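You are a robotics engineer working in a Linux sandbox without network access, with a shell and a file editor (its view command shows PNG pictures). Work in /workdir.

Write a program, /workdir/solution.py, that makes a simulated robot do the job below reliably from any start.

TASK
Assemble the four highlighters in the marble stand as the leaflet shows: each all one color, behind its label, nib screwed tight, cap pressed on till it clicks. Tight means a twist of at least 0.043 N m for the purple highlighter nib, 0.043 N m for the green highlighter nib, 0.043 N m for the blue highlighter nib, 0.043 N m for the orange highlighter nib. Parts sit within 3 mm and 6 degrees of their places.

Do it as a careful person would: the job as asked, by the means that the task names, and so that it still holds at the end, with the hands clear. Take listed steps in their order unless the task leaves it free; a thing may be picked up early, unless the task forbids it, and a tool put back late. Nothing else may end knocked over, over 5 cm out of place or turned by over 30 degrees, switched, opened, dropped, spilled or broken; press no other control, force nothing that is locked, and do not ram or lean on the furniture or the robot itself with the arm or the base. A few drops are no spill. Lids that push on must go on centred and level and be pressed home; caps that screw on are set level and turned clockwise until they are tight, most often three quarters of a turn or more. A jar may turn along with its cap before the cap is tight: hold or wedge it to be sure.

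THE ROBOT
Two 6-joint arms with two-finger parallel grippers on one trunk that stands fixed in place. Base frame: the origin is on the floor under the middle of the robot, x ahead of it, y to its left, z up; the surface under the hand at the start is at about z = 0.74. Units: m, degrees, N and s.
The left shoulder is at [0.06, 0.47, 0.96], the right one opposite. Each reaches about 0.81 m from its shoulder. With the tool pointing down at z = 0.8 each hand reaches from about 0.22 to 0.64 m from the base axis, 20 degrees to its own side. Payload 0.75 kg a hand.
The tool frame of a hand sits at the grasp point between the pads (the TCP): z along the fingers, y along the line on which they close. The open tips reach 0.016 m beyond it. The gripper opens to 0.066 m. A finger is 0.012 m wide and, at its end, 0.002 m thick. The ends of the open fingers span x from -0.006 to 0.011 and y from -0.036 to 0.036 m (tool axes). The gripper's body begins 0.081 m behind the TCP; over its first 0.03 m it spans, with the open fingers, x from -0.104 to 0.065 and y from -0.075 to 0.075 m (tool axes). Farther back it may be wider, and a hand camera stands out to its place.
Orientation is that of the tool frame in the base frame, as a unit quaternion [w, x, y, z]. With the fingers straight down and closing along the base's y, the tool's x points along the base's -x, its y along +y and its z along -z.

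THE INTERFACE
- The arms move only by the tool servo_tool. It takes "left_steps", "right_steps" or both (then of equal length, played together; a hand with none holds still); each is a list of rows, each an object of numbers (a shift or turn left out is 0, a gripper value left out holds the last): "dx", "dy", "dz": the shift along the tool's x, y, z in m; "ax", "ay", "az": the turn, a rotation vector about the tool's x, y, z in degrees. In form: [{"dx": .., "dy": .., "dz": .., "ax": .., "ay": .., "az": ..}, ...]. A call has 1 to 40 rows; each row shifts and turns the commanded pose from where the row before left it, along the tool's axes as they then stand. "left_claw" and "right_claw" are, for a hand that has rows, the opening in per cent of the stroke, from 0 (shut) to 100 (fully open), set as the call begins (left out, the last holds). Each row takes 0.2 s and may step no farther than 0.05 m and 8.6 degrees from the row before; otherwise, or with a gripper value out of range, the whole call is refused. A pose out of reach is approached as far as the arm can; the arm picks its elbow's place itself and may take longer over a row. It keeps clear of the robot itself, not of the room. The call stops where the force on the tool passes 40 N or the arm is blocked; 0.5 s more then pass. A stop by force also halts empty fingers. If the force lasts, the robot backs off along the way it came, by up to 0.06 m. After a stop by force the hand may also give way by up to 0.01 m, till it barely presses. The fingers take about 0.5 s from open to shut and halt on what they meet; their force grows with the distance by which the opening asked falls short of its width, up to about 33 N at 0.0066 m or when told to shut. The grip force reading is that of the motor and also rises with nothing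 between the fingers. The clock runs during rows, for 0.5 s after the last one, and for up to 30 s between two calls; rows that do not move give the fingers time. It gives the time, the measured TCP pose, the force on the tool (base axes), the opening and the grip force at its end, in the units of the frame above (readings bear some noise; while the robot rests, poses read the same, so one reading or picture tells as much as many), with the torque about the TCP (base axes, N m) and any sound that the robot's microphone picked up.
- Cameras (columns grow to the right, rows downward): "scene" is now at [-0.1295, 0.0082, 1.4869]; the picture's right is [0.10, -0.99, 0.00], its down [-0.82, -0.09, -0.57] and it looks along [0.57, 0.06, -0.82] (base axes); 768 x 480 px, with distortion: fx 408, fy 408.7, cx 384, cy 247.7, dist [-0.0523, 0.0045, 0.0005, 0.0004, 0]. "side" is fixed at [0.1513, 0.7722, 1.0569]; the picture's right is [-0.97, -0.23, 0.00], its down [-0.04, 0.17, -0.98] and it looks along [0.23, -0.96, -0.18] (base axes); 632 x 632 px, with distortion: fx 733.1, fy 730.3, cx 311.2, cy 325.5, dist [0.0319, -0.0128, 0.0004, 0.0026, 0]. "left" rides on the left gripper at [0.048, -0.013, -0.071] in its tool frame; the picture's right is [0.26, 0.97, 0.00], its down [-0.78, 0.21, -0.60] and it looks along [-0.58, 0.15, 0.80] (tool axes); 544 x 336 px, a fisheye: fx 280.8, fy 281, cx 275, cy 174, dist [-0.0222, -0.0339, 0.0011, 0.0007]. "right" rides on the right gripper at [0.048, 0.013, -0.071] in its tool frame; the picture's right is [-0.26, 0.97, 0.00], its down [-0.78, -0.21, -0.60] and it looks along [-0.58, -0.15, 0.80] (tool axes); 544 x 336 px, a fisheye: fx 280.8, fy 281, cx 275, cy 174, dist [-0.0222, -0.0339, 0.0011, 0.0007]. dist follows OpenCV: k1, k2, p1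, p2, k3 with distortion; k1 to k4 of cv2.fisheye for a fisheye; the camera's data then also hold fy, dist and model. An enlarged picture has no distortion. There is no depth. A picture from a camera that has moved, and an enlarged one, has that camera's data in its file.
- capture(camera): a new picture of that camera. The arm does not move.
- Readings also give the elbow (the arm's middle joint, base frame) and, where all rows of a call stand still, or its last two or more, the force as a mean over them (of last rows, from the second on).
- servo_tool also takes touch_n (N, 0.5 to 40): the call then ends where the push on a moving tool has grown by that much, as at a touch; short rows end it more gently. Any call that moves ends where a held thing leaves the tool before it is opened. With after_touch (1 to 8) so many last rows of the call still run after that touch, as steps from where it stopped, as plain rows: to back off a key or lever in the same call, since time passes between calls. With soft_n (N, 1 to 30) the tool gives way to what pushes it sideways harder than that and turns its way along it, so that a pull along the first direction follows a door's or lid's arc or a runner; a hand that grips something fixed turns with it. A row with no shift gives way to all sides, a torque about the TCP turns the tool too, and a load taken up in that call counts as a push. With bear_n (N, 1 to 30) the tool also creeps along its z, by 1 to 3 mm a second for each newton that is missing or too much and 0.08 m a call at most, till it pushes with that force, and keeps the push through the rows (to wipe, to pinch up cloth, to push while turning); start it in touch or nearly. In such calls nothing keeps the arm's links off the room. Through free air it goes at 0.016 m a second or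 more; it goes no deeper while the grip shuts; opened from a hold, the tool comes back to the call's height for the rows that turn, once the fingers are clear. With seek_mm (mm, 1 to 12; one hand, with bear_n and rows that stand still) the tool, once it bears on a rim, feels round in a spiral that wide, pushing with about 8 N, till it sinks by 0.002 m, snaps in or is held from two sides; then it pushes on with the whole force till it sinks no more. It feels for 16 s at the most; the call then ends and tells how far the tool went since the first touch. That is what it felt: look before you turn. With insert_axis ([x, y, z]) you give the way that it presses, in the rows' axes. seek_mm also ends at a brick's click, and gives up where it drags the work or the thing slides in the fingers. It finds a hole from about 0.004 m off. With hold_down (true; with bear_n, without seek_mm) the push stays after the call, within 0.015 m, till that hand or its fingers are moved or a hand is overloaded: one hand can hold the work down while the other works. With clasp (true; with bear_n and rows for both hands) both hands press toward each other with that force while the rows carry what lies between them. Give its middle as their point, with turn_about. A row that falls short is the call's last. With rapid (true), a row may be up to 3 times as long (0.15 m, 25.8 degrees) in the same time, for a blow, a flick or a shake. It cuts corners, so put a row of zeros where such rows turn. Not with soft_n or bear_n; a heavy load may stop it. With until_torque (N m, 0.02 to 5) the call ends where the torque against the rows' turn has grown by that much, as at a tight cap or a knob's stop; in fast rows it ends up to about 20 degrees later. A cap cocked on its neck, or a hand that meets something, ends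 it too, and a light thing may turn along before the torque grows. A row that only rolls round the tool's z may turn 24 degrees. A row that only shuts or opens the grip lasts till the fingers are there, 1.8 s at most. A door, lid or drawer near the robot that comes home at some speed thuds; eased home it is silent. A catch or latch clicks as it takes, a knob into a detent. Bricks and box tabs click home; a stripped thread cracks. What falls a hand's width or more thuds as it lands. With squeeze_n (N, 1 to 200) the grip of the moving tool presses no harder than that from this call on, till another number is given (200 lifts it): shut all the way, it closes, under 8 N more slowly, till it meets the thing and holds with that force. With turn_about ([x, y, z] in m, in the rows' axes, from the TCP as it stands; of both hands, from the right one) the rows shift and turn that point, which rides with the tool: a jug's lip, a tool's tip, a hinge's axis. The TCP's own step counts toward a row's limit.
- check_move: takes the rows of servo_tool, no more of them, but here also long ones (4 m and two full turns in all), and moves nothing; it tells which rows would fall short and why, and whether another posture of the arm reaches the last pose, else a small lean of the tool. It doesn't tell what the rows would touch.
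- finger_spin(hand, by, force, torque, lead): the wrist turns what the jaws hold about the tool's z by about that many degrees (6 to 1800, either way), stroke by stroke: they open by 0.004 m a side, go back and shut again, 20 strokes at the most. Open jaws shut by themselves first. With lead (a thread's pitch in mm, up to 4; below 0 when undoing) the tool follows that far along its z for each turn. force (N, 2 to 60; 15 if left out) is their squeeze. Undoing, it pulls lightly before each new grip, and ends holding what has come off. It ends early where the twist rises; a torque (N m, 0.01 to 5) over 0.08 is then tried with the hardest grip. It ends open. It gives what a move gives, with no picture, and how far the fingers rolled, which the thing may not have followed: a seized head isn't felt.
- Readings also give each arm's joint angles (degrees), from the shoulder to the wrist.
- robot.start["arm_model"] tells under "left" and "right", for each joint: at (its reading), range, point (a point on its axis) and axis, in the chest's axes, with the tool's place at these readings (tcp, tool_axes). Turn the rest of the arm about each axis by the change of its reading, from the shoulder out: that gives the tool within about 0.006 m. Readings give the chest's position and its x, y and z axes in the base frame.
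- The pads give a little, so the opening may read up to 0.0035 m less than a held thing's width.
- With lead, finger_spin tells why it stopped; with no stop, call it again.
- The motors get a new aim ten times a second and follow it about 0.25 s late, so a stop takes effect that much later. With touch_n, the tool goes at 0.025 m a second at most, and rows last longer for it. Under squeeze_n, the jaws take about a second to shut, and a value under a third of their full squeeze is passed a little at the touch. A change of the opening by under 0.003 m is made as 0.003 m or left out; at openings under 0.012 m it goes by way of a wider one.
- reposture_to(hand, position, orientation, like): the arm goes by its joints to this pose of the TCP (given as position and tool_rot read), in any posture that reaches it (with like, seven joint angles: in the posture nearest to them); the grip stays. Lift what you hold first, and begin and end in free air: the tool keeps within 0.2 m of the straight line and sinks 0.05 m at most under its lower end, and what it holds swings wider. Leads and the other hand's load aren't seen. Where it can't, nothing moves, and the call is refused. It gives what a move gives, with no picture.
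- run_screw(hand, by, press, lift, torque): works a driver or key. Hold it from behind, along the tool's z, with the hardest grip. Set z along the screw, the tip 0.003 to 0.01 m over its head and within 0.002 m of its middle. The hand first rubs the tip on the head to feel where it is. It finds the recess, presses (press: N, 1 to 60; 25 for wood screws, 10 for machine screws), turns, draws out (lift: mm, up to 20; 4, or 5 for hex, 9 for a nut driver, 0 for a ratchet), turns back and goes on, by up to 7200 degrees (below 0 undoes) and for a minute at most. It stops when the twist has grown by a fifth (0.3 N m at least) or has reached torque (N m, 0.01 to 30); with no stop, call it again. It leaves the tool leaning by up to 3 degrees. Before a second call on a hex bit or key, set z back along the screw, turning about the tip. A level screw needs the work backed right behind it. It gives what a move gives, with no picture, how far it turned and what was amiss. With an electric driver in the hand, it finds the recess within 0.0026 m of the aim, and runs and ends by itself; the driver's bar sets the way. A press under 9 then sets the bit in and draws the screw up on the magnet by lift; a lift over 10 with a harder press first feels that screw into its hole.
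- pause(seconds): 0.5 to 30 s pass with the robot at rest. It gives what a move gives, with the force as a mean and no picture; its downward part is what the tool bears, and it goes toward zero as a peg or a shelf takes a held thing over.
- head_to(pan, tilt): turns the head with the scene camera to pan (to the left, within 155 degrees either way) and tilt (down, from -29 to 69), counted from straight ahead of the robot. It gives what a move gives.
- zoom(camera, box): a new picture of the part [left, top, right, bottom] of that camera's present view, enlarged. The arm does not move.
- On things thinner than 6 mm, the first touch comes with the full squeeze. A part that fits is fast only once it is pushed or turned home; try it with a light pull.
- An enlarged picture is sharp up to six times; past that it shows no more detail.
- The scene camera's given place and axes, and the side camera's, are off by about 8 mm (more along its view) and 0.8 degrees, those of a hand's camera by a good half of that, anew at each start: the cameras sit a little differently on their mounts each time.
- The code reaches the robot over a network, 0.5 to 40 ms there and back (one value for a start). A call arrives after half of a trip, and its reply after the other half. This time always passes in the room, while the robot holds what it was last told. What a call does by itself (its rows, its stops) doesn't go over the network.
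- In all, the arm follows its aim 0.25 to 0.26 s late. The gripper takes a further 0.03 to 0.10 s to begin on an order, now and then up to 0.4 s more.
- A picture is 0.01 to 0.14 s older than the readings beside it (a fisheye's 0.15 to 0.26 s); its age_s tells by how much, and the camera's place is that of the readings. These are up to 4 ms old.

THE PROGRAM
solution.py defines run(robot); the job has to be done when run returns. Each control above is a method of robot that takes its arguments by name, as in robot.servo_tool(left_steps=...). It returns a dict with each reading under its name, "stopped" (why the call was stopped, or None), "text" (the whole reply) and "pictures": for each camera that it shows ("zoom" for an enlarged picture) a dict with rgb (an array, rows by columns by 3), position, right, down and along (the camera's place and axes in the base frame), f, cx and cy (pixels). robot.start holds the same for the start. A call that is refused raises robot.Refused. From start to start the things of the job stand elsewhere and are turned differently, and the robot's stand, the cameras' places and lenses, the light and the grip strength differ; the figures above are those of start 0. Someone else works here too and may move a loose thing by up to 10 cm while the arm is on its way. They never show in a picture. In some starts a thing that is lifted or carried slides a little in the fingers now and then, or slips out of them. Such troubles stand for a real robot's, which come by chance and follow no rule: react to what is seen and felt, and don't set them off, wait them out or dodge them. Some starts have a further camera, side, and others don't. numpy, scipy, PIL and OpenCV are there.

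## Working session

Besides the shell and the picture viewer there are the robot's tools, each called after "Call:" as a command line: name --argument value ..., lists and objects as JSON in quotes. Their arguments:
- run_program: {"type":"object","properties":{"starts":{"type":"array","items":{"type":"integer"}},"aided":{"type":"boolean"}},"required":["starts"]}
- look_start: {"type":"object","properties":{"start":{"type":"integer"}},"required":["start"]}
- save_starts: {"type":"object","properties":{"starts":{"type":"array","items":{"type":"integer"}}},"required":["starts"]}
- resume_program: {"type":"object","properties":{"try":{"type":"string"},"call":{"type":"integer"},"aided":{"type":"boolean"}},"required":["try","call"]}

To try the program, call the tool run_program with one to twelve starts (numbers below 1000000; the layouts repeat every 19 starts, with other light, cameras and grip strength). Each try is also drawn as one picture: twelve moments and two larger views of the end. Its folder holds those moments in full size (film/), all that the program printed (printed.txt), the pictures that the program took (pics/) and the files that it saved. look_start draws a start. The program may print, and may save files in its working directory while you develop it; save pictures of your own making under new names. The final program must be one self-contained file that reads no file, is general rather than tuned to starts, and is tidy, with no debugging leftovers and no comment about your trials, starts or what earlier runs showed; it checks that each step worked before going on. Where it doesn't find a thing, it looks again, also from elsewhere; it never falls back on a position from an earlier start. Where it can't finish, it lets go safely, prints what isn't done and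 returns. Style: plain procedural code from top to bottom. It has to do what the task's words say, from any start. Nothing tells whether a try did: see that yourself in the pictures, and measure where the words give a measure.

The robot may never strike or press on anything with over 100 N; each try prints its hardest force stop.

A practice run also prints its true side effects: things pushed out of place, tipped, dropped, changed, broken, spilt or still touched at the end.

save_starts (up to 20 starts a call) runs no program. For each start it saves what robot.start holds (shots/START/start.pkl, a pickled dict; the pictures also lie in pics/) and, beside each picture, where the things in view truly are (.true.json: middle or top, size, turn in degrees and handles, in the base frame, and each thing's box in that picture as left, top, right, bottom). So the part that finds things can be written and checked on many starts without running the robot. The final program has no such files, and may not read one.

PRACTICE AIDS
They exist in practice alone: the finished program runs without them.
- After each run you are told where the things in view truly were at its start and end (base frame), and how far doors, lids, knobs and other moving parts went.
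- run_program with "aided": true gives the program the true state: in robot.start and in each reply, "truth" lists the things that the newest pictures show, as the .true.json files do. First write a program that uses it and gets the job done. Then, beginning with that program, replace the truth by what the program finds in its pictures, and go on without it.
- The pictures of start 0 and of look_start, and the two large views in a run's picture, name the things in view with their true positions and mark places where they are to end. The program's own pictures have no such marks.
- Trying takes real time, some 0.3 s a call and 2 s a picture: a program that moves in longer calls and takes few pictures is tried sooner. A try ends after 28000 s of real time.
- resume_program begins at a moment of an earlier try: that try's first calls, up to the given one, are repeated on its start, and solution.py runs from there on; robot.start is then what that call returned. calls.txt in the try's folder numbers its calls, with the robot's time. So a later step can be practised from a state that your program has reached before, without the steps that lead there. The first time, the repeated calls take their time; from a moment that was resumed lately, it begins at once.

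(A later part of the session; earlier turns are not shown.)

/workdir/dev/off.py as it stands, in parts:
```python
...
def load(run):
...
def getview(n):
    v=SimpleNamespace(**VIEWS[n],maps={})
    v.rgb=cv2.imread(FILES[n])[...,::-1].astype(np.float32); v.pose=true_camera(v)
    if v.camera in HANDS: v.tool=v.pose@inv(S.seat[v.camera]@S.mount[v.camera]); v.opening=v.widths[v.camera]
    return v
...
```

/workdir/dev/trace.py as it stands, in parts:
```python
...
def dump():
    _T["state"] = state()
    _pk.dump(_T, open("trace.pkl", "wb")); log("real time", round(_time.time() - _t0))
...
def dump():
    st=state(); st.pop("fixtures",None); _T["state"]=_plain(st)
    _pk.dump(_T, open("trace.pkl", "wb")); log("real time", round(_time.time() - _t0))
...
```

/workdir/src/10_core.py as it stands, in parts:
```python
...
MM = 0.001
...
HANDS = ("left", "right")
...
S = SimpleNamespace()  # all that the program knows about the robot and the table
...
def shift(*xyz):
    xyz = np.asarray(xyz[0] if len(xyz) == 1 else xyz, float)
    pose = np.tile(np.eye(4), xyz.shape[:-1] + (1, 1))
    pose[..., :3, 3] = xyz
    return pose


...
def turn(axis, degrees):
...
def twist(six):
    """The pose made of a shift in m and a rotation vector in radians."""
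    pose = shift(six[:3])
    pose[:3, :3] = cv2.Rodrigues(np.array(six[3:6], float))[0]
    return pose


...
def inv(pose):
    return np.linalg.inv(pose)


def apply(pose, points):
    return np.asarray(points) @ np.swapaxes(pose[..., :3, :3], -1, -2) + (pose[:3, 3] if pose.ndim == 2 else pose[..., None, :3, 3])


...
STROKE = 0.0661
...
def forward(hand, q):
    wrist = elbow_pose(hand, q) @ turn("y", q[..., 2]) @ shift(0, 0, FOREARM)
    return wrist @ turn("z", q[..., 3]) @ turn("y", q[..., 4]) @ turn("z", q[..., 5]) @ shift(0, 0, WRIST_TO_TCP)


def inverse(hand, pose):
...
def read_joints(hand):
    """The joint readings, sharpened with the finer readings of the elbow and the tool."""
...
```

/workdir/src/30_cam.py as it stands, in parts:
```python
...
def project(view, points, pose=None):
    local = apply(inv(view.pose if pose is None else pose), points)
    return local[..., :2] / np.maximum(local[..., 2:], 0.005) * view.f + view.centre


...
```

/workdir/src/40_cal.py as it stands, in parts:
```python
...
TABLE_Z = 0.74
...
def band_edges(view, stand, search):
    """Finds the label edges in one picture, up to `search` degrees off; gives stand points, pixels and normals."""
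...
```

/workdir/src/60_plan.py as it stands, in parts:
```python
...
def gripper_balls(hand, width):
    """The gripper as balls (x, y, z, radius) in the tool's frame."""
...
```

```bash
cd /workdir; for d in runs/024*; do echo $d $(grep -v -e CHECK -e calib $d/log.txt | cut -c1-100 | tr '\n' ' ') $(grep calib $d/log.txt | sed 's/.*calibration//; s/].*//'); done;  python3 dev/s1.py $(ls runs | grep ^024) | cut -c1-250
```

```text
runs/024_start23 [2 2s] 22:48:19 [61 96s] 22:49:59 [61 96s] real time 100 21 [ 0.7 7.7 5.6 4.5 2.9 8.6 10.7 12.6 8.9 12.7 4.7 3. 2.1 2.3 2.2 2.1 2.4 4.5 2.3 2. 4.2
runs/024_start24 [2 2s] 22:48:22 [61 99s] 22:50:00 [61 99s] real time 99 21 [0.4 5.2 3. 3. 3.8 5. 5.6 5. 5.7 3.4 3.9 2.1 1.6 3.1 1.7 1. 1.4 1.1 1.3 7.5 1.3
runs/024_start25 [2 2s] 22:49:09 [61 97s] 22:50:33 [61 97s] real time 85 21 [0.2 5.2 4. 4.4 5.5 4.4 5.6 1.8 3.9 4.8 5.3 3.4 2.7 1.2 1.4 2. 2. 2.5 3.8 2.5 1.9
runs/024_start26 [2 2s] 22:47:43 [61 99s] 22:49:24 [61 99s] real time 102 21 [ 0.3 8.3 6.5 4. 3.8 8.4 7.2 7.9 3.4 6. 9.6 10. 6.1 8. 9.4 9.6 6.1 5.7 5.2 5.2 5.4
runs/024_start27 [2 2s] 22:49:05 [61 104s] 22:50:33 [61 104s] real time 89 21 [0.3 5.4 6.5 7.9 5.8 7. 7.2 7.2 4.4 7.4 3.8 1.2 2.4 1.4 1.1 1.3 2.9 1.3 1.3 2.2 2.7
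runs/024_start28 [2 2s] 22:49:08 [61 96s] 22:50:33 [61 96s] real time 85 21 [ 0.5 8.2 9.1 8.7 9. 10.8 10.6 11.8 4.4 5. 6.5 0.9 1.7 0.8 1.1 1.1 1. 1. 1.5 1.8 1.3
runs/024_start29 [2 2s] 22:48:23 [61 97s] 22:49:57 [61 97s] real time 95 21 [0.6 4.8 3.7 4. 3.8 5.4 6.1 4.8 3. 7.4 5.4 4.1 5.9 5.9 3.3 2.9 1.8 3.1 3.3 2.6 1.8
runs/024_start30 [2 2s] 22:49:03 [61 93s] 22:50:25 [61 93s] real time 83 21 [0.3 1.5 1.7 1.6 1.7 2.1 0.9 2.4 2.3 2.4 2.6 2.2 2. 2.5 2.3 2.3 3.1 5.2 5.8 6.8 3.4
runs/024_start31 [2 2s] 22:47:42 [61 107s] 22:49:30 [61 107s] real time 108 21 [0.5 5.2 2.5 4.2 2.3 3.5 1.7 3.1 4.3 3.7 4.1 1.2 3.3 1.5 1. 3.3 2.4 2.5 2.6 2.9 1.1
runs/024_start32 [2 2s] 22:47:43 [61 97s] 22:49:29 [61 97s] real time 107 21 [0.5 5. 5.5 5.6 5.5 5. 3.2 4.7 4.5 2.8 3.9 1.3 1.4 2.7 2.8 2.5 1.4 1.5 2.5 1.2 2.4
runs/024_start35 [2 2s] 22:48:21 [61 95s] 22:49:58 [61 95s] real time 98 20 [ 0.1 6.4 6.6 4.8 5. 6. 7.1 2.9 10.6 5.2 5.5 5.6 5. 6.3 3.8 3.2 2.5 3.7 2.8 3.
runs/024_start37 [2 2s] 22:47:41 [61 97s] 22:49:23 [61 97s] real time 103 21 [0.2 2.3 2.5 1.9 1.5 1.3 1.8 1.2 1.9 2.1 2. 4.8 4.4 2.6 4.9 3.8 2. 5.6 3.1 3.7 3.6
024_start23 ERR orange barrel [ 5.6 -1.4 -0.3] (65640, np.float64(0.79), np.float64(0.76), array([0.4536, 0.3406, 0.7827]), np.True_)
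024_start23 ERR purple cap [-41.8 380.4   0.2] (1558, np.float64(0.42), np.float64(0.27), array([0.5692, 0.1494, 0.7512]), np.False_)
024_start23 ERR orange cartridge [207.7 -90.7   0. ] (92154, np.float64(0.58), 0.0, array([ 0.6867, -0.0717,  0.782 ]), np.True_)
024_start23 9s [ 2.7 -1.9 -0.6] [205.  382.3   0.8] pcap 0.42/0.27 ocap 0.48/0.00 pcar 0.59/0.64 gcar 0.45/0.63 bcar 0.59/0.67 ocar 0.58/0.00
024_start24 7s [-1.7 -0.6  0.2] [1.7 0.7 0.9] 
024_start25 ERR green barrel [ 149.2 -344.3    0. ] (7746, np.float64(0.62), np.float64(0.33), array([ 0.5222, -0.0073,  0.783 ]), np.True_)
024_start25 ERR blue barrel [-0.9  8.   0.2] (11875, np.float64(0.84), np.float64(0.95), array([0.5961, 0.354 , 0.7832]), np.True_)
024_start25 ERR purple cap [ 4.3  7.1 -0.1] (4082, np.float64(0.89), np.float64(1.0), array([ 0.6213, -0.1249,  0.7639]), np.True_)
024_start25 ERR green cap [ 20.2   8.  -12.7] (2342, np.float64(0.4), 0.0, array([ 0.5402, -0.006 ,  0.7514]), np.False_)
024_start25 ERR blue cap [ 3.7  5.7 -0.3] (4379, np.float64(0.88), np.float64(0.81), array([ 0.4387, -0.1673,  0.7637]), np.True_)
024_start25 ERR purple nib [ 1.7  5.4 -0.7] (5191, np.float64(0.77), np.float64(0.89), array([ 0.4177, -0.0326,  0.7603]), np.True_)
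024_start25 ERR green nib [ 2.1  7.  -0.1] (4144, np.float64(0.87), np.float64(0.88), array([ 0.5971, -0.032 ,  0.7609]), np.True_)
024_start25 ERR blue nib [2.2 7.4 0. ] (6157, np.float64(0.77), np.float64(0.92), array([0.5972, 0.0154, 0.761 ]), np.True_)
024_start25 7s [ 1.3  5.1 -0.4] [147.9 349.4  12.2] gbar 0.62/0.33 gcap 0.40/0.00 gcar 0.55/0.56
024_start26 ERR purple barrel [-6.7  5.4 -0.4] (11099, np.float64(0.87), np.float64(0.87), array([0.4523, 0.3704, 0.7826]), np.True_)
024_start26 ERR green barrel [-5.5  5.2 -0.6] (8036, np.float64(0.71), np.float64(0.69), array([0.3845, 0.2922, 0.7824]), np.True_)
024_start26 ERR blue barrel [-6.   4.8 -0.9] (13108, np.float64(0.88), np.float64(0.88), array([0.386 , 0.2258, 0.7821]), np.True_)
024_start26 ERR orange barrel [-6.1  3.3 -0.7] (57115, np.float64(0.82), np.float64(0.92), array([0.2889, 0.2273, 0.7823]), np.True_)
024_start26 ERR purple cap [-1.4  6.2 -0.4] (4001, np.float64(0.89), np.float64(0.97), array([ 0.5796, -0.1668,  0.7636]), np.True_)
024_start26 ERR purple cartridge [-4.8  3.8 -1.2] (9842, np.float64(0.7), np.float64(0.6), array([0.3652, 0.1228, 0.7808]), np.True_)
024_start26 ERR green cartridge [-3.8  4.6 -0.6] (4494, np.float64(0.45), np.float64(0.53), array([0.3772, 0.0396, 0.7814]), np.True_)
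024_start26 ERR blue cartridge [-5.7  4.4 -1.2] (9894, np.float64(0.62), np.float64(0.67), array([0.3593, 0.1644, 0.7808]), np.True_)
024_start26 ERR orange cartridge [-3.8  4.3 -1.3] (75097, np.float64(0.58), np.float64(0.65), array([0.3712, 0.0813, 0.7807]), np.True_)
024_start26 ERR purple nib [-2.4  4.8 -1.5] (5951, np.float64(0.71), np.float64(0.86), array([ 0.4456, -0.0192,  0.7595]), np.True_)
024_start26 ERR blue nib [-2.1  5.4 -1.2] (4573, np.float64(0.71), np.float64(0.91), array([ 0.5149, -0.0156,  0.7478]), np.False_)
024_start26 ERR orange nib [-1.8  5.1 -1.2] (49561, np.float64(0.73), np.float64(0.7), array([ 0.4142, -0.1139,  0.7598]), np.True_)
024_start26 8s [-3.6  4.7 -0.7] [3.6 4.7 0.8] gcar 0.45/0.53 ocar 0.58/0.65 gnib 0.47/0.72
024_start27 6s [-1.2  1.1  0.1] [1.2 1.5 0.8] bcar 0.55/0.68
024_start28 10s [ 1.4  1.  -0.1] [1.4 1.  0.4] pcar 0.59/0.48 gcar 0.56/0.48
024_start29 9s [-0.2  0.2 -0.7] [1.3 1.7 1. ] pcar 0.60/0.64 gcar 0.53/0.69 bcar 0.57/0.73 ocar 0.59/0.72
024_start30 ERR blue nib [-5.  -2.  -1.2] (3952, np.float64(0.83), np.float64(0.9), array([ 0.548 , -0.235 ,  0.7598]), np.True_)
024_start30 8s [-4.  -1.6 -0.6] [4.  1.6 0.7] gcar 0.59/0.55
024_start31 ERR blue cap [-19.6 230.6 -12.7] (2160, np.float64(0.52), 0.0, array([ 0.2934, -0.0214,  0.7513]), np.False_)
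024_start31 8s [-2.7  0.9 -0.1] [ 16.9 229.6  12.6] bcap 0.52/0.00 gcar 0.60/0.57 gnib 0.57/0.70
024_start32 ERR blue cartridge [-13.4   2.6  -0. ] (7525, np.float64(0.77), np.float64(0.31), array([ 0.3096, -0.0364,  0.782 ]), np.True_)
024_start32 7s [-4.5  1.9 -0.1] [8.9 1.9 0.6] gcar 0.53/0.56 bcar 0.77/0.31
024_start35 ERR green barrel [-134.8 -328.1   13. ] (12551, np.float64(0.6), np.float64(0.36), array([ 0.3602, -0.1181,  0.783 ]), np.True_)
024_start35 ERR green cap [  2.  -12.9 -12.7] (5185, np.float64(0.53), 0.0, array([ 0.36  , -0.1349,  0.7514]), np.False_)
024_start35 11s [ 0.9  2.6 -0.5] [135.8 330.8  13.6] gbar 0.60/0.36 gcap 0.53/0.00 pcar 0.55/0.69 gcar 0.51/0.69 bcar 0.60/0.70 ocar 0.61/0.68
024_start37 8s [2.9 0.3 0.3] [2.9 1.1 0.6] gcar 0.59/0.57
```

View /workdir/view/a.png

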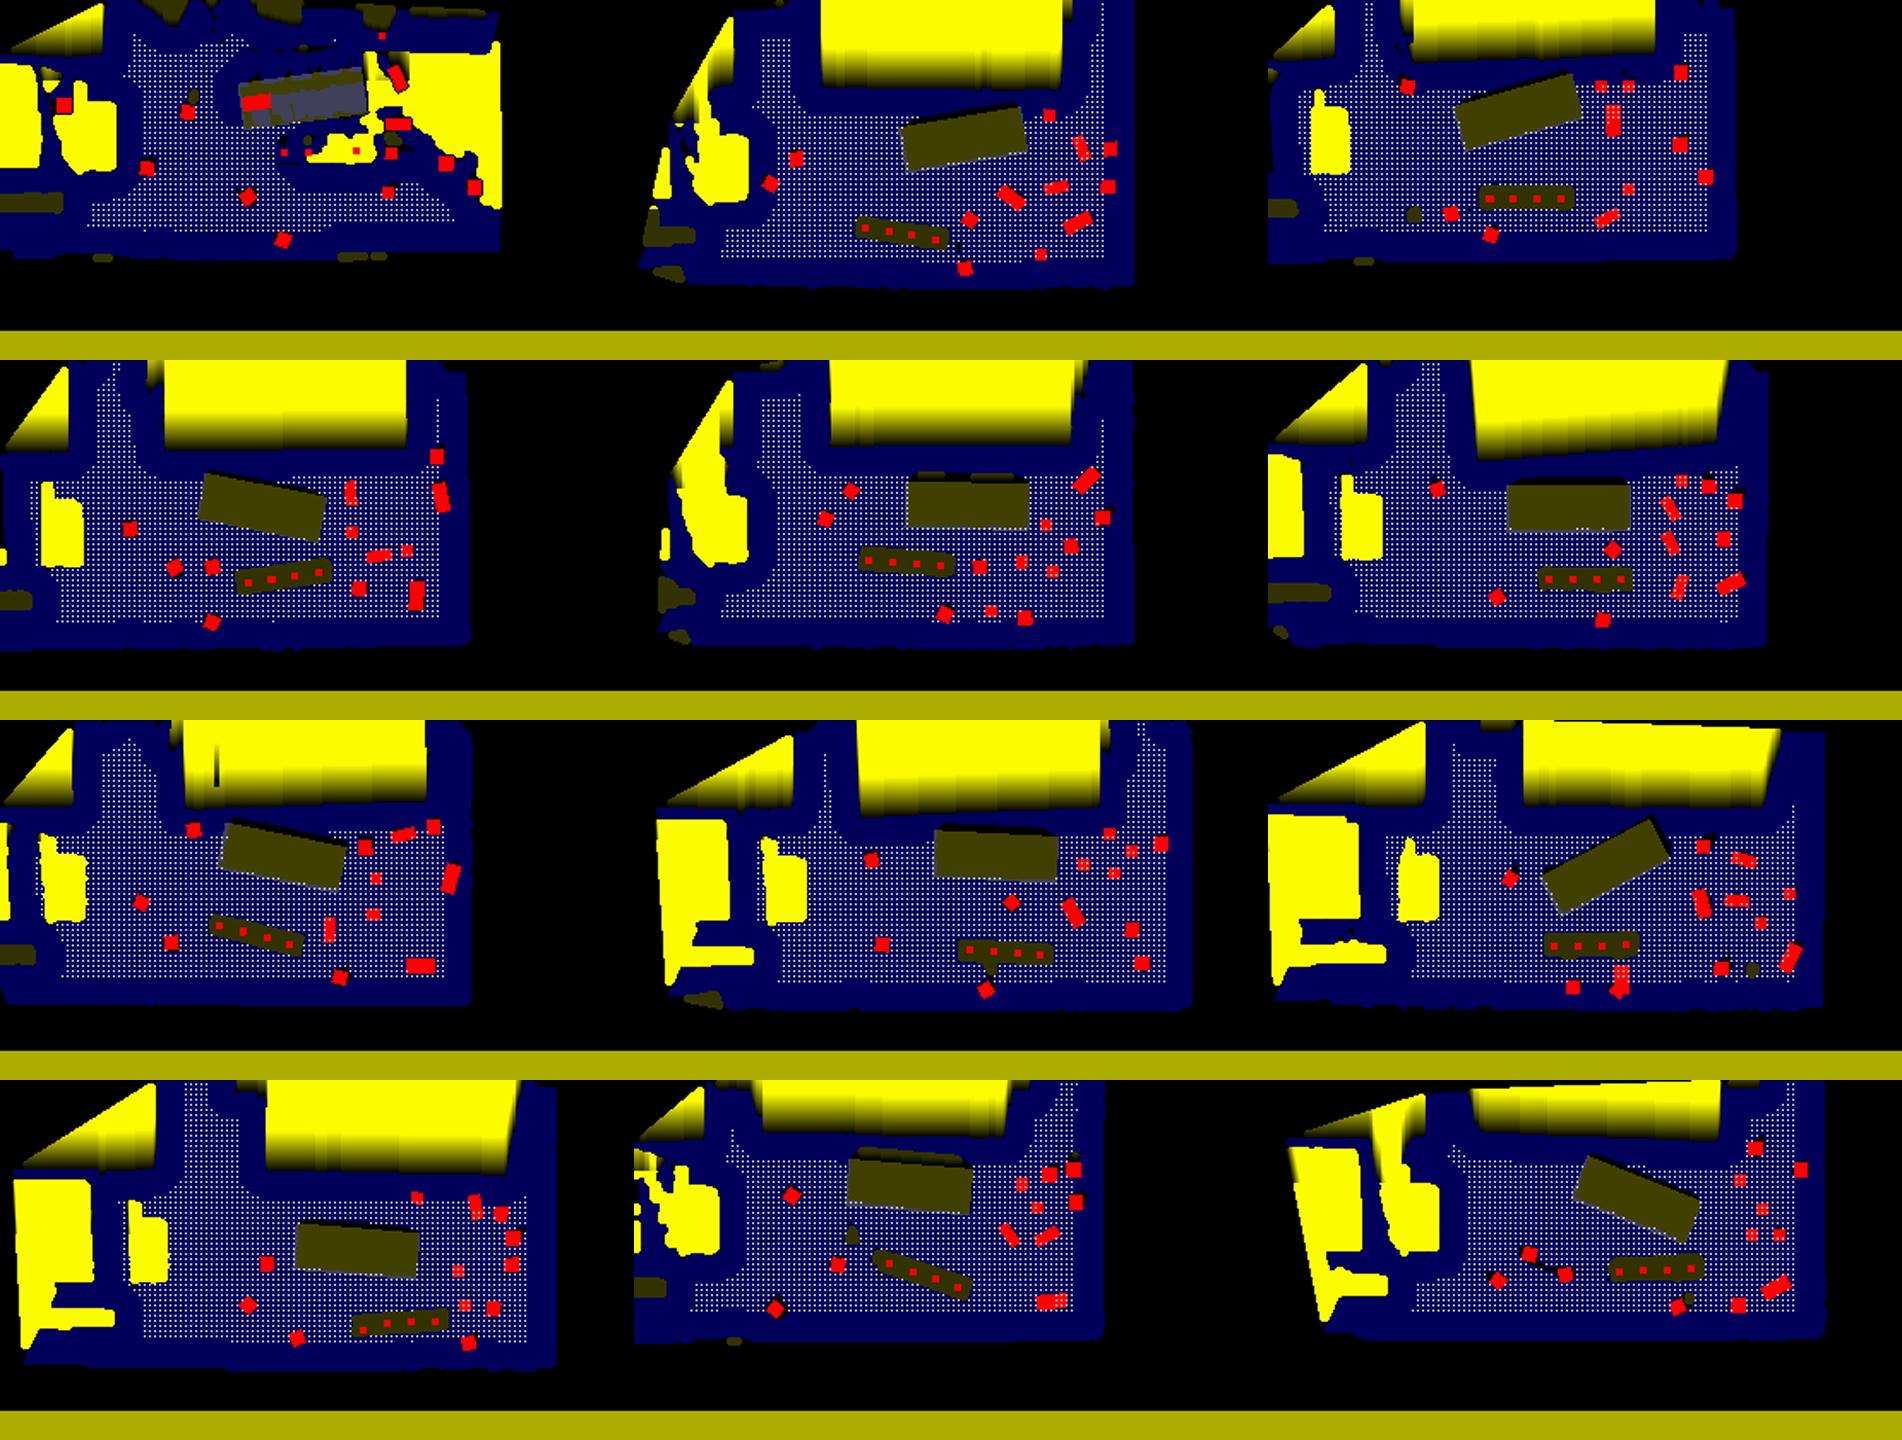

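```bash
cd /workdir; cat > dev/c3.py <<'E'
exec(open('/workdir/dev/off.py').read())
D={}
for run in sorted(r for r in os.listdir('/workdir/runs') if r[:3] in('023','024')):
    load(run); first=TR['keep']['views'][0]; ns=[n for n in VIEWS if n<first][1:]
    out=[]; calls={c[0]:c for c in TR['calls']}
    for n in ns:
        v=getview(n); e=band_edges(v,S.stand,0.7)
        if e is None: print(run,n,'none'); continue
        if v.camera in HANDS:
            h=v.camera; S.reading=calls[n-1][3]; v.lag=inverse(h,calls[n-1][4][h])-v.joints
            rows=calls[n-1][2][h+'_steps']; S.reading=calls[max(k for k in calls if k<n-1)][3]; v.dir=np.sign(v.joints-read_joints(h))
        v.rgb=None; v.maps={}; out.append((v,e))
    low={}
    for h in HANDS:
        qs=[]
        for n,name,k,r,cmd,_ in TR['calls']:
            S.reading=r
            if h+'_steps' in k: qs.append(read_joints(h)+S.offset[h])
        qs=np.array(qs); P=forward(h,np.concatenate([np.linspace(a,b,20) for a,b in zip(qs,qs[1:])])); B=gripper_balls(h,STROKE)
        low[h]=round(float((apply(P,B[:,:3])[...,2]-B[:,3]).min()-TABLE_Z),3)
    print(run,low)
    D[run]=(out,S.stand,dict(S.offset),dict(S.mount),S.scene_error,S.seat)
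pickle.dump(D,open('/workdir/view/sight.pkl','wb'))
E
python3 dev/c3.py | tr '\n' ' '
cat > dev/c4.py <<'E'
exec(open('/workdir/dev/off.py').read())
D=pickle.load(open('/workdir/view/sight.pkl','rb'))
def torque(h,q):
    P=forward(h,q+np.vstack([np.zeros(6),.01*np.eye(6)])); com=apply(P,[[0,0,-.12]])[:,0,2]
    return -(com[1:]-com[0])/np.radians(.01)
def fitarm(h,ss,stand,extra):
    ss=[s for s in ss if s[0].camera==h]
    feats=np.array([extra(v) for v,_ in ss]); k=feats.shape[1]  # views,k,6
    spread=np.r_[.5,.5,.5,2,2,2,[4*MM]*3,[.008]*3,[.008]*3,.02,np.ones(k)]
    W=[]
    for v,(p,f,n) in ss:
        local=apply(inv(v.pose)@stand,p)
        J=np.array([((project(v,apply(twist(e),local),np.eye(4))-project(v,local,np.eye(4)))*n).sum(1)/v.f for e in np.diag([.25*MM]*3+[.001]*3)]).T
        b,s,_=np.linalg.svd(J,full_matrices=False); W.append(b.T/np.hypot(s,.3/v.f)[:,None])
    def res(x):
        y=x*spread; st=stand@shift(y[12:15])@turn('z',np.degrees(y[15])); out=[]
        for (v,(p,f,n)),w,ft in zip(ss,W,feats):
            cam=forward(h,v.joints+y[:6]+y[16:]@ft)@inv(forward(h,v.joints))@v.given@twist(y[6:12])
            out.append(w@(((project(v,apply(st,p),cam)-f)*n).sum(1)/v.f))
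        return np.concatenate(out+[x])
    r=least_squares(res,np.zeros(len(spread)),max_nfev=10)
    return np.sqrt((r.fun[:6*len(ss)]**2).mean()),(r.x*spread)
I=np.eye(6)
models={'none':lambda v:np.zeros((0,6)),'grav':lambda v:(I*torque(v.camera,v.joints))[1:5]*5,'gsign':lambda v:(I*np.tanh(torque(v.camera,v.joints)/.01))[1:5],
 'dir':lambda v:I*v.dir,'lag':lambda v:I*v.lag,'lin':lambda v:I*np.radians(v.joints-[0,20,80,0,60,0]),'sin':lambda v:np.vstack([I*np.sin(np.radians(v.joints)),I*np.cos(np.radians(v.joints))])}
if __name__=='__main__':
  print(list(models))
  for run,(ss,stand,*_) in list(D.items())[:9]:
    for h in HANDS: print(run[4:],h[0],' '.join('%.2f'%fitarm(h,ss,stand,m)[0] for m in models.values()))
E
python3 dev/c4.py
```

```text
023_start20 {'left': 0.107, 'right': 0.095} 023_start21 {'left': 0.117, 'right': 0.118} 023_start22 {'left': 0.097, 'right': 0.1} 024_start23 {'left': 0.091, 'right': 0.114} 024_start24 {'left': 0.112, 'right': 0.131} 024_start25 {'left': 0.124, 'right': 0.081} 024_start26 {'left': 0.123, 'right': 0.12} 024_start27 {'left': 0.091, 'right': 0.126} 024_start28 {'left': 0.103, 'right': 0.121} 024_start29 {'left': 0.111, 'right': 0.12} 024_start30 {'left': 0.117, 'right': 0.116} 024_start31 {'left': 0.113, 'right': 0.101} 024_start32 {'left': 0.129, 'right': 0.129} 024_start35 {'left': 0.07, 'right': 0.125} 024_start37 {'left': 0.093, 'right': 0.098} ['none', 'grav', 'gsign', 'dir', 'lag', 'lin', 'sin']
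start20 l 1.29 1.25 1.26 1.23 1.21 1.16 1.14
start20 r 1.98 1.76 1.91 1.93 1.87 1.84 1.79
start21 l 1.40 1.38 1.39 1.34 1.34 1.35 1.35
start21 r 1.49 1.48 1.48 1.46 1.46 1.47 1.37
start22 l 0.78 0.71 0.78 0.73 0.70 0.71 0.66
start22 r 0.48 0.43 0.48 0.42 0.45 0.41 0.38
start23 l 3.21 3.14 3.18 3.16 3.17 3.14 3.09
start23 r 0.70 0.69 0.69 0.64 0.63 0.67 0.66
start24 l 1.79 1.72 1.77 1.76 1.74 1.69 1.68
start24 r 1.12 1.07 1.08 1.08 1.06 1.03 0.90
start25 l 1.84 1.80 1.80 1.70 1.68 1.78 1.72
start25 r 0.77 0.75 0.76 0.73 0.74 0.74 0.73
start26 l 2.36 2.36 2.36 2.32 2.29 2.33 2.31
start26 r 2.61 2.54 2.59 2.58 2.50 2.50 2.48
start27 l 2.41 2.39 2.40 2.39 2.38 2.36 2.34
start27 r 0.72 0.69 0.72 0.68 0.68 0.67 0.65
start28 l 3.41 3.36 3.40 3.38 3.39 3.36 3.32
start28 r 0.49 0.47 0.48 0.43 0.44 0.46 0.44
```

```bash
cd /workdir; wc -l src/*.py dev/*.py dev/*.sh; cat src/10_core.py src/20_move.py
```

```text
   176 src/10_core.py
   141 src/20_move.py
   107 src/30_cam.py
   150 src/40_cal.py
   153 src/50_parts.py
   139 src/60_plan.py
   151 src/65_survey.py
   100 src/70_act.py
    23 dev/c3.py
    29 dev/c4.py
    71 dev/cal1.py
    45 dev/cal2.py
    23 dev/e1.py
    45 dev/e2.py
    33 dev/e3.py
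    26 dev/e4.py
    18 dev/e5.py
    27 dev/e6.py
    26 dev/e7.py
    21 dev/e8.py
    11 dev/e9.py
    22 dev/fromtruth.py
    29 dev/k1.py
    19 dev/k2.py
     9 dev/k3.py
    83 dev/lib0.py
     9 dev/lst.py
     9 dev/lst2.py
    47 dev/off.py
    16 dev/plot.py
    32 dev/prof.py
    26 dev/r1.py
    25 dev/s1.py
    12 dev/shots.py
    62 dev/trace.py
    10 dev/build.sh
     2 dev/last.sh
  1927 total
from types import SimpleNamespace

import cv2
import numpy as np
from scipy.ndimage import binary_dilation, binary_fill_holes, binary_opening, distance_transform_edt, gaussian_filter1d, label
from scipy.optimize import least_squares
from scipy.spatial.transform import Rotation

MM = 0.001
UP = np.array([0.0, 0.0, 1.0])
HANDS = ("left", "right")
OTHER = {"left": "right", "right": "left"}
SIDE = {"left": 1.0, "right": -1.0}

S = SimpleNamespace()  # all that the program knows about the robot and the table


class Part:
    """A barrel, cartridge, nib or cap. Its pose is that of its lower end, and None while it is held or lost."""

    def __init__(self, kind, colour, pose=None, **more):
        self.kind, self.colour, self.pose = kind, colour, pose
        self.placed, self.attempts, self.failed = False, 0, 0
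        vars(self).update(more)

    def __str__(self):
        return f"the {self.colour} {self.kind}"


class Trouble(Exception):
    """A step did not work out; the caller looks again and retries."""


# ---------------------------------------------------------------- geometry

def unit(v):
    return v / np.maximum(np.linalg.norm(v, axis=-1, keepdims=True), 1e-12)


def wrap(degrees):
    return (degrees + 180.0) % 360.0 - 180.0


def shift(*xyz):
    xyz = np.asarray(xyz[0] if len(xyz) == 1 else xyz, float)
    pose = np.tile(np.eye(4), xyz.shape[:-1] + (1, 1))
    pose[..., :3, 3] = xyz
    return pose


def raised(pose, height):
    return shift(0, 0, height) @ pose


def turn(axis, degrees):
    angle = np.radians(np.asarray(degrees, float))
    i, j = {"x": (1, 2), "y": (2, 0), "z": (0, 1)}[axis]
    pose = np.tile(np.eye(4), angle.shape + (1, 1))
    pose[..., i, i] = pose[..., j, j] = np.cos(angle)
    pose[..., j, i] = np.sin(angle)
    pose[..., i, j] = -np.sin(angle)
    return pose


def twist(six):
    """The pose made of a shift in m and a rotation vector in radians."""
    pose = shift(six[:3])
    pose[:3, :3] = cv2.Rodrigues(np.array(six[3:6], float))[0]
    return pose


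def untwist(pose):
    return np.r_[pose[:3, 3], Rotation.from_matrix(pose[:3, :3]).as_rotvec()]


def inv(pose):
    return np.linalg.inv(pose)


def apply(pose, points):
    return np.asarray(points) @ np.swapaxes(pose[..., :3, :3], -1, -2) + (pose[:3, 3] if pose.ndim == 2 else pose[..., None, :3, 3])


def heading(v):
    return np.degrees(np.arctan2(v[..., 1], v[..., 0]))


def angle_between(a, b):
    return np.degrees(np.arccos(np.clip((unit(a) * unit(b)).sum(-1), -1, 1)))


def pointing(azimuth, tilt):
    """Tool orientation: fingers down, then swung out by tilt toward the azimuth, closing level."""
    return turn("z", azimuth) @ turn("y", 180.0 - np.asarray(tilt, float))


def blend(a, b, share):
    step = untwist(inv(a) @ b)
    return a @ twist(step * share)


# ---------------------------------------------------------------- the arms

SHOULDER = {hand: np.array([0.06, 0.47 * SIDE[hand], 0.96]) for hand in HANDS}
JOINT_SIGN = {"left": np.array([-1, 1, 1, -1, 1, -1.0]), "right": np.ones(6)}
UPPER_ARM = np.array([0.05955, 0.0, 0.3])
FOREARM = 0.3
WRIST_TO_TCP = 0.1997
JOINT_LOW = np.array([-170, -95, 36, -150, 14, -165.0])
JOINT_HIGH = np.array([170, 67, 165, 150, 120, 165.0])
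STROKE = 0.0661


def elbow_pose(hand, q):
    return shift(SHOULDER[hand]) @ turn("z", q[..., 0]) @ turn("y", q[..., 1]) @ shift(UPPER_ARM)


def forward(hand, q):
    wrist = elbow_pose(hand, q) @ turn("y", q[..., 2]) @ shift(0, 0, FOREARM)
    return wrist @ turn("z", q[..., 3]) @ turn("y", q[..., 4]) @ turn("z", q[..., 5]) @ shift(0, 0, WRIST_TO_TCP)


def inverse(hand, pose):
    wrist = pose[..., :3, 3] - WRIST_TO_TCP * pose[..., :3, 2] - SHOULDER[hand]
    upper = np.linalg.norm(UPPER_ARM)
    crook = np.arctan2(UPPER_ARM[0], UPPER_ARM[2])
    bend = np.arccos(np.clip(((wrist ** 2).sum(-1) - upper ** 2 - FOREARM ** 2) / (2 * upper * FOREARM), -1, 1))
    lean = np.arctan2(np.hypot(wrist[..., 0], wrist[..., 1]), wrist[..., 2])
    lean = lean - np.arctan2(FOREARM * np.sin(bend), upper + FOREARM * np.cos(bend))
    rest = turn("y", -np.degrees(lean + bend)) @ turn("z", -heading(wrist)) @ pose
    return np.degrees(np.stack([np.radians(heading(wrist)), lean - crook, bend + crook,
                                np.arctan2(rest[..., 1, 2], rest[..., 0, 2]),
                                np.arccos(np.clip(rest[..., 2, 2], -1, 1)),
                                np.arctan2(rest[..., 2, 1], -rest[..., 2, 0])], -1))


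def slack(hand, pose):
    """Degrees left to the nearest joint limit, stretched elbow or straight wrist; below 0 is out of reach."""
    q = inverse(hand, pose) - S.offset[hand]
    return np.minimum(q - JOINT_LOW, JOINT_HIGH - q).min(-1)


def read_pose(hand):
    w, x, y, z = S.reading[hand + "_tool_rot"]
    pose = shift(S.reading[hand + "_position"])
    pose[:3, :3] = Rotation.from_quat([x, y, z, w]).as_matrix()
    return pose


def read_joints(hand):
    """The joint readings, sharpened with the finer readings of the elbow and the tool."""
    q = np.delete(S.reading[hand + "_joint angles"], 2) * JOINT_SIGN[hand]
    tried = q + np.vstack([np.zeros(6), 0.01 * np.eye(6)])
    tool = forward(hand, tried) - read_pose(hand)
    elbow = elbow_pose(hand, tried)[:, :3, 3] - S.reading[hand + "_elbow"]
    miss = np.c_[tool[:, :3, 3] / 1e-4, elbow / 1e-4, tool[:, :3, :3].reshape(7, 9) / 0.0015, (tried - q) / 0.04]
    return q - np.linalg.lstsq((miss[1:] - miss[0]).T / 0.01, miss[0], rcond=None)[0]


def tool(hand):
    """Where the tool truly is."""
    return forward(hand, read_joints(hand) + S.offset[hand])


def opening(hand):
    return S.reading[hand + "_width"]


def call(name, **arguments):
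    try:
        reply = getattr(S.robot, name)(**arguments)
    except S.robot.Refused as refusal:
        raise Trouble(f"{name} was refused: {refusal}")
    if "left_position" in reply:
        S.reading = reply
    return reply


# ---------------------------------------------------------------- moving

# Weight and friction hold each joint back from its command: by about LAG degrees, while it turns
# down (first row) or up (second row) in angle, plus LAG_PER_REACH for each metre that the arm is stretched out.
LAG = np.array([[-0.13, -0.5, -0.62, -0.1, -0.25, -0.1], [0.13, -0.33, 0.0, 0.25, 0.05, 0.1]])
LAG_PER_REACH = np.array([[0, -3.2, 0, 0, 0, 0], [0, 0, 0, 0, 0, 0]])


def usual_lag(hand, q):
    return LAG + LAG_PER_REACH * np.linalg.norm(forward(hand, q)[:2, 3] - SHOULDER[hand][:2])


def send(commands, **options):
    """Plays commanded poses, one a row, for one hand or both."""
    count = max(len(poses) for poses in commands.values())
    for first in range(0, count, 40):
        steps = {}
        for hand, poses in commands.items():
            rows = steps[hand + "_steps"] = []
            for i in range(first, min(first + 40, count)):
                step = untwist(inv(S.command[hand]) @ poses[min(i, len(poses) - 1)])
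                row = np.r_[step[:3].round(4), np.degrees(step[3:]).round(2)]  # the robot takes shifts to 0.1 mm
                rows.append(dict(zip(("dx", "dy", "dz", "ax", "ay", "az"), row.tolist())))
                S.command[hand] = S.command[hand] @ twist(np.r_[row[:3], np.radians(row[3:])])
        reply = call("servo_tool", **steps, **options)
        short = "out of reach" in reply["text"]
        if reply["stopped"] or short:
            for hand in commands:
                take_over(hand)
            raise Trouble(reply["stopped"] or "a pose was out of reach")
    return reply


def take_over(hand):
    """Sets the commanded pose, which a stop leaves unknown, to where the arm is."""
    pose = forward(hand, read_joints(hand) + usual_lag(hand, read_joints(hand)).mean(0))
    x, y, z, w = Rotation.from_matrix(pose[:3, :3]).as_quat().tolist()
    call("reposture_to", hand=hand, position=pose[:3, 3].tolist(), orientation=[w, x, y, z], like=list(S.reading[hand + "_joint angles"]))
    S.command[hand] = pose


def commands_for(hand, joints, trust=0.0):
    """Commanded poses that take the arm through these true joint angles; trust is how much of the present lag to keep."""
    at, aims = read_joints(hand), []
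    lag = inverse(hand, S.command[hand]) - at
    for q in np.asarray(joints) - S.offset[hand]:
        back, ahead = usual_lag(hand, q)
        lag = np.where(q - at > 0.02, ahead + trust * np.maximum(lag - ahead, 0), np.where(q - at < -0.02, back + trust * np.minimum(lag - back, 0), lag))
        at = np.where(abs(q - at) > 0.02, q, at)
        aims.append(q + lag)
    poses, last = [], S.command[hand]
    for pose in forward(hand, np.array(aims)):
        step = untwist(inv(last) @ pose)
        parts = int(max(np.linalg.norm(step[:3]) / 0.048, np.degrees(np.linalg.norm(step[3:])) / 8.3)) + 1
        poses += [blend(last, pose, (i + 1) / parts) for i in range(parts)]
        last = pose
    return poses


def joint_line(hand, start, end):
    a, b = inverse(hand, start), inverse(hand, end)
    fine = forward(hand, np.linspace(a, b, 21))
    length = np.linalg.norm(np.diff(fine[:, :3, 3], axis=0), axis=1).max() * 20
    swing = angle_between(np.swapaxes(fine[1:, :3, :3], 1, 2), np.swapaxes(fine[:-1, :3, :3], 1, 2)).max() * 20
    count = int(max(length / 0.04, swing / 7.2, abs(b - a).max() / 9)) + 1
    return a + (b - a) * np.r_[np.arange(1, count) / count, 1 - 0.3 / count, 1][:, None]


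def straight_line(hand, start, end, step):
    move = untwist(inv(start) @ end)
    count = int(max(np.linalg.norm(move[:3]) / step, np.degrees(np.linalg.norm(move[3:])) / 5)) + 1
    return inverse(hand, np.array([blend(start, end, (i + 1) / count) for i in range(count)]))


def swing_to(goals):
    """Takes one hand or both to poses through free air, joint by joint."""
    commands = {hand: commands_for(hand, joint_line(hand, tool(hand), pose)) for hand, pose in goals.items()}
    return send({hand: poses + poses[-1:] * 2 for hand, poses in commands.items()})


def glide(hand, pose, step=0.008, still=0, **options):
    poses = commands_for(hand, straight_line(hand, tool(hand), pose, step))
    return send({hand: poses + poses[-1:] * still}, **options)


def missing(hand, pose, point):
    return apply(pose, point) - apply(tool(hand), point)


def nudge(hand, pose, point, **options):
    """One small step that brings a point of the tool to where it lies at this pose, sparing the joints as far as it can."""
    q = read_joints(hand) + S.offset[hand]
    tried = forward(hand, q + np.vstack([np.zeros(6), 0.01 * np.eye(6)]))
    miss = np.c_[(apply(tried, [point])[:, 0] - apply(pose, point)) / (0.2 * MM), (tried - pose)[:, :3, :3].reshape(7, 9) / 0.014]
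    step = np.linalg.lstsq(np.r_[(miss[1:] - miss[0]).T / 0.01, 2 * np.eye(6)], np.r_[miss[0], np.zeros(6)], rcond=None)[0]
    send({hand: commands_for(hand, [q - step], trust=np.array([1, 0, 1, 1, 1, 1]) * 0.8)}, **options)


def sink_to(hand, pose, point, tolerance=MM, tries=3):
    """Comes straight down to a pose in ever shorter steps, which keeps the shoulder's friction on one side."""
    for _ in range(12):
        miss = missing(hand, pose, point)
        height = -miss[2]
        if height < 1.2 * MM:
            tries -= 1
            if np.linalg.norm(miss[:2]) < tolerance or tries < 0:
                break
        if height > 0.016:
            glide(hand, raised(pose, 0.008), 0.012)
        else:
            nudge(hand, raised(pose, min(max(height - 5 * MM, height / 3 - MM, 0), height - 0.3 * MM)), point)
    return missing(hand, pose, point)


def claw(hand, width):
    return {hand + "_claw": float(np.clip(100 * width / STROKE, 0, 100))}


def set_jaws(hand, width, **options):
    return send({hand: [S.command[hand]]}, **claw(hand, width), **options)


def park_pose(hand):
    return shift(0.30, 0.44 * SIDE[hand], 1.02) @ pointing(-8 * SIDE[hand], 0)


def begin(robot):
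    S.robot, S.reading = robot, robot.start
    S.offset = {hand: np.zeros(6) for hand in HANDS}
    S.mount = {hand: np.eye(4) for hand in HANDS}
    S.command = {}
    S.held = {hand: None for hand in HANDS}
    S.lens = {name: robot.start["pictures"][name] for name in HANDS + ("scene",)}
    S.seat = {hand: inv(read_pose(hand)) @ camera_pose(S.lens[hand]) for hand in HANDS}
    S.scene_error = np.eye(4)
    S.parts = {(kind, colour): Part(kind, colour) for kind in KINDS for colour in HUES}
    S.fixtures = np.full(ROOM_SHAPE, ROOMY, np.float32)
    for hand in HANDS:
        take_over(hand)
```

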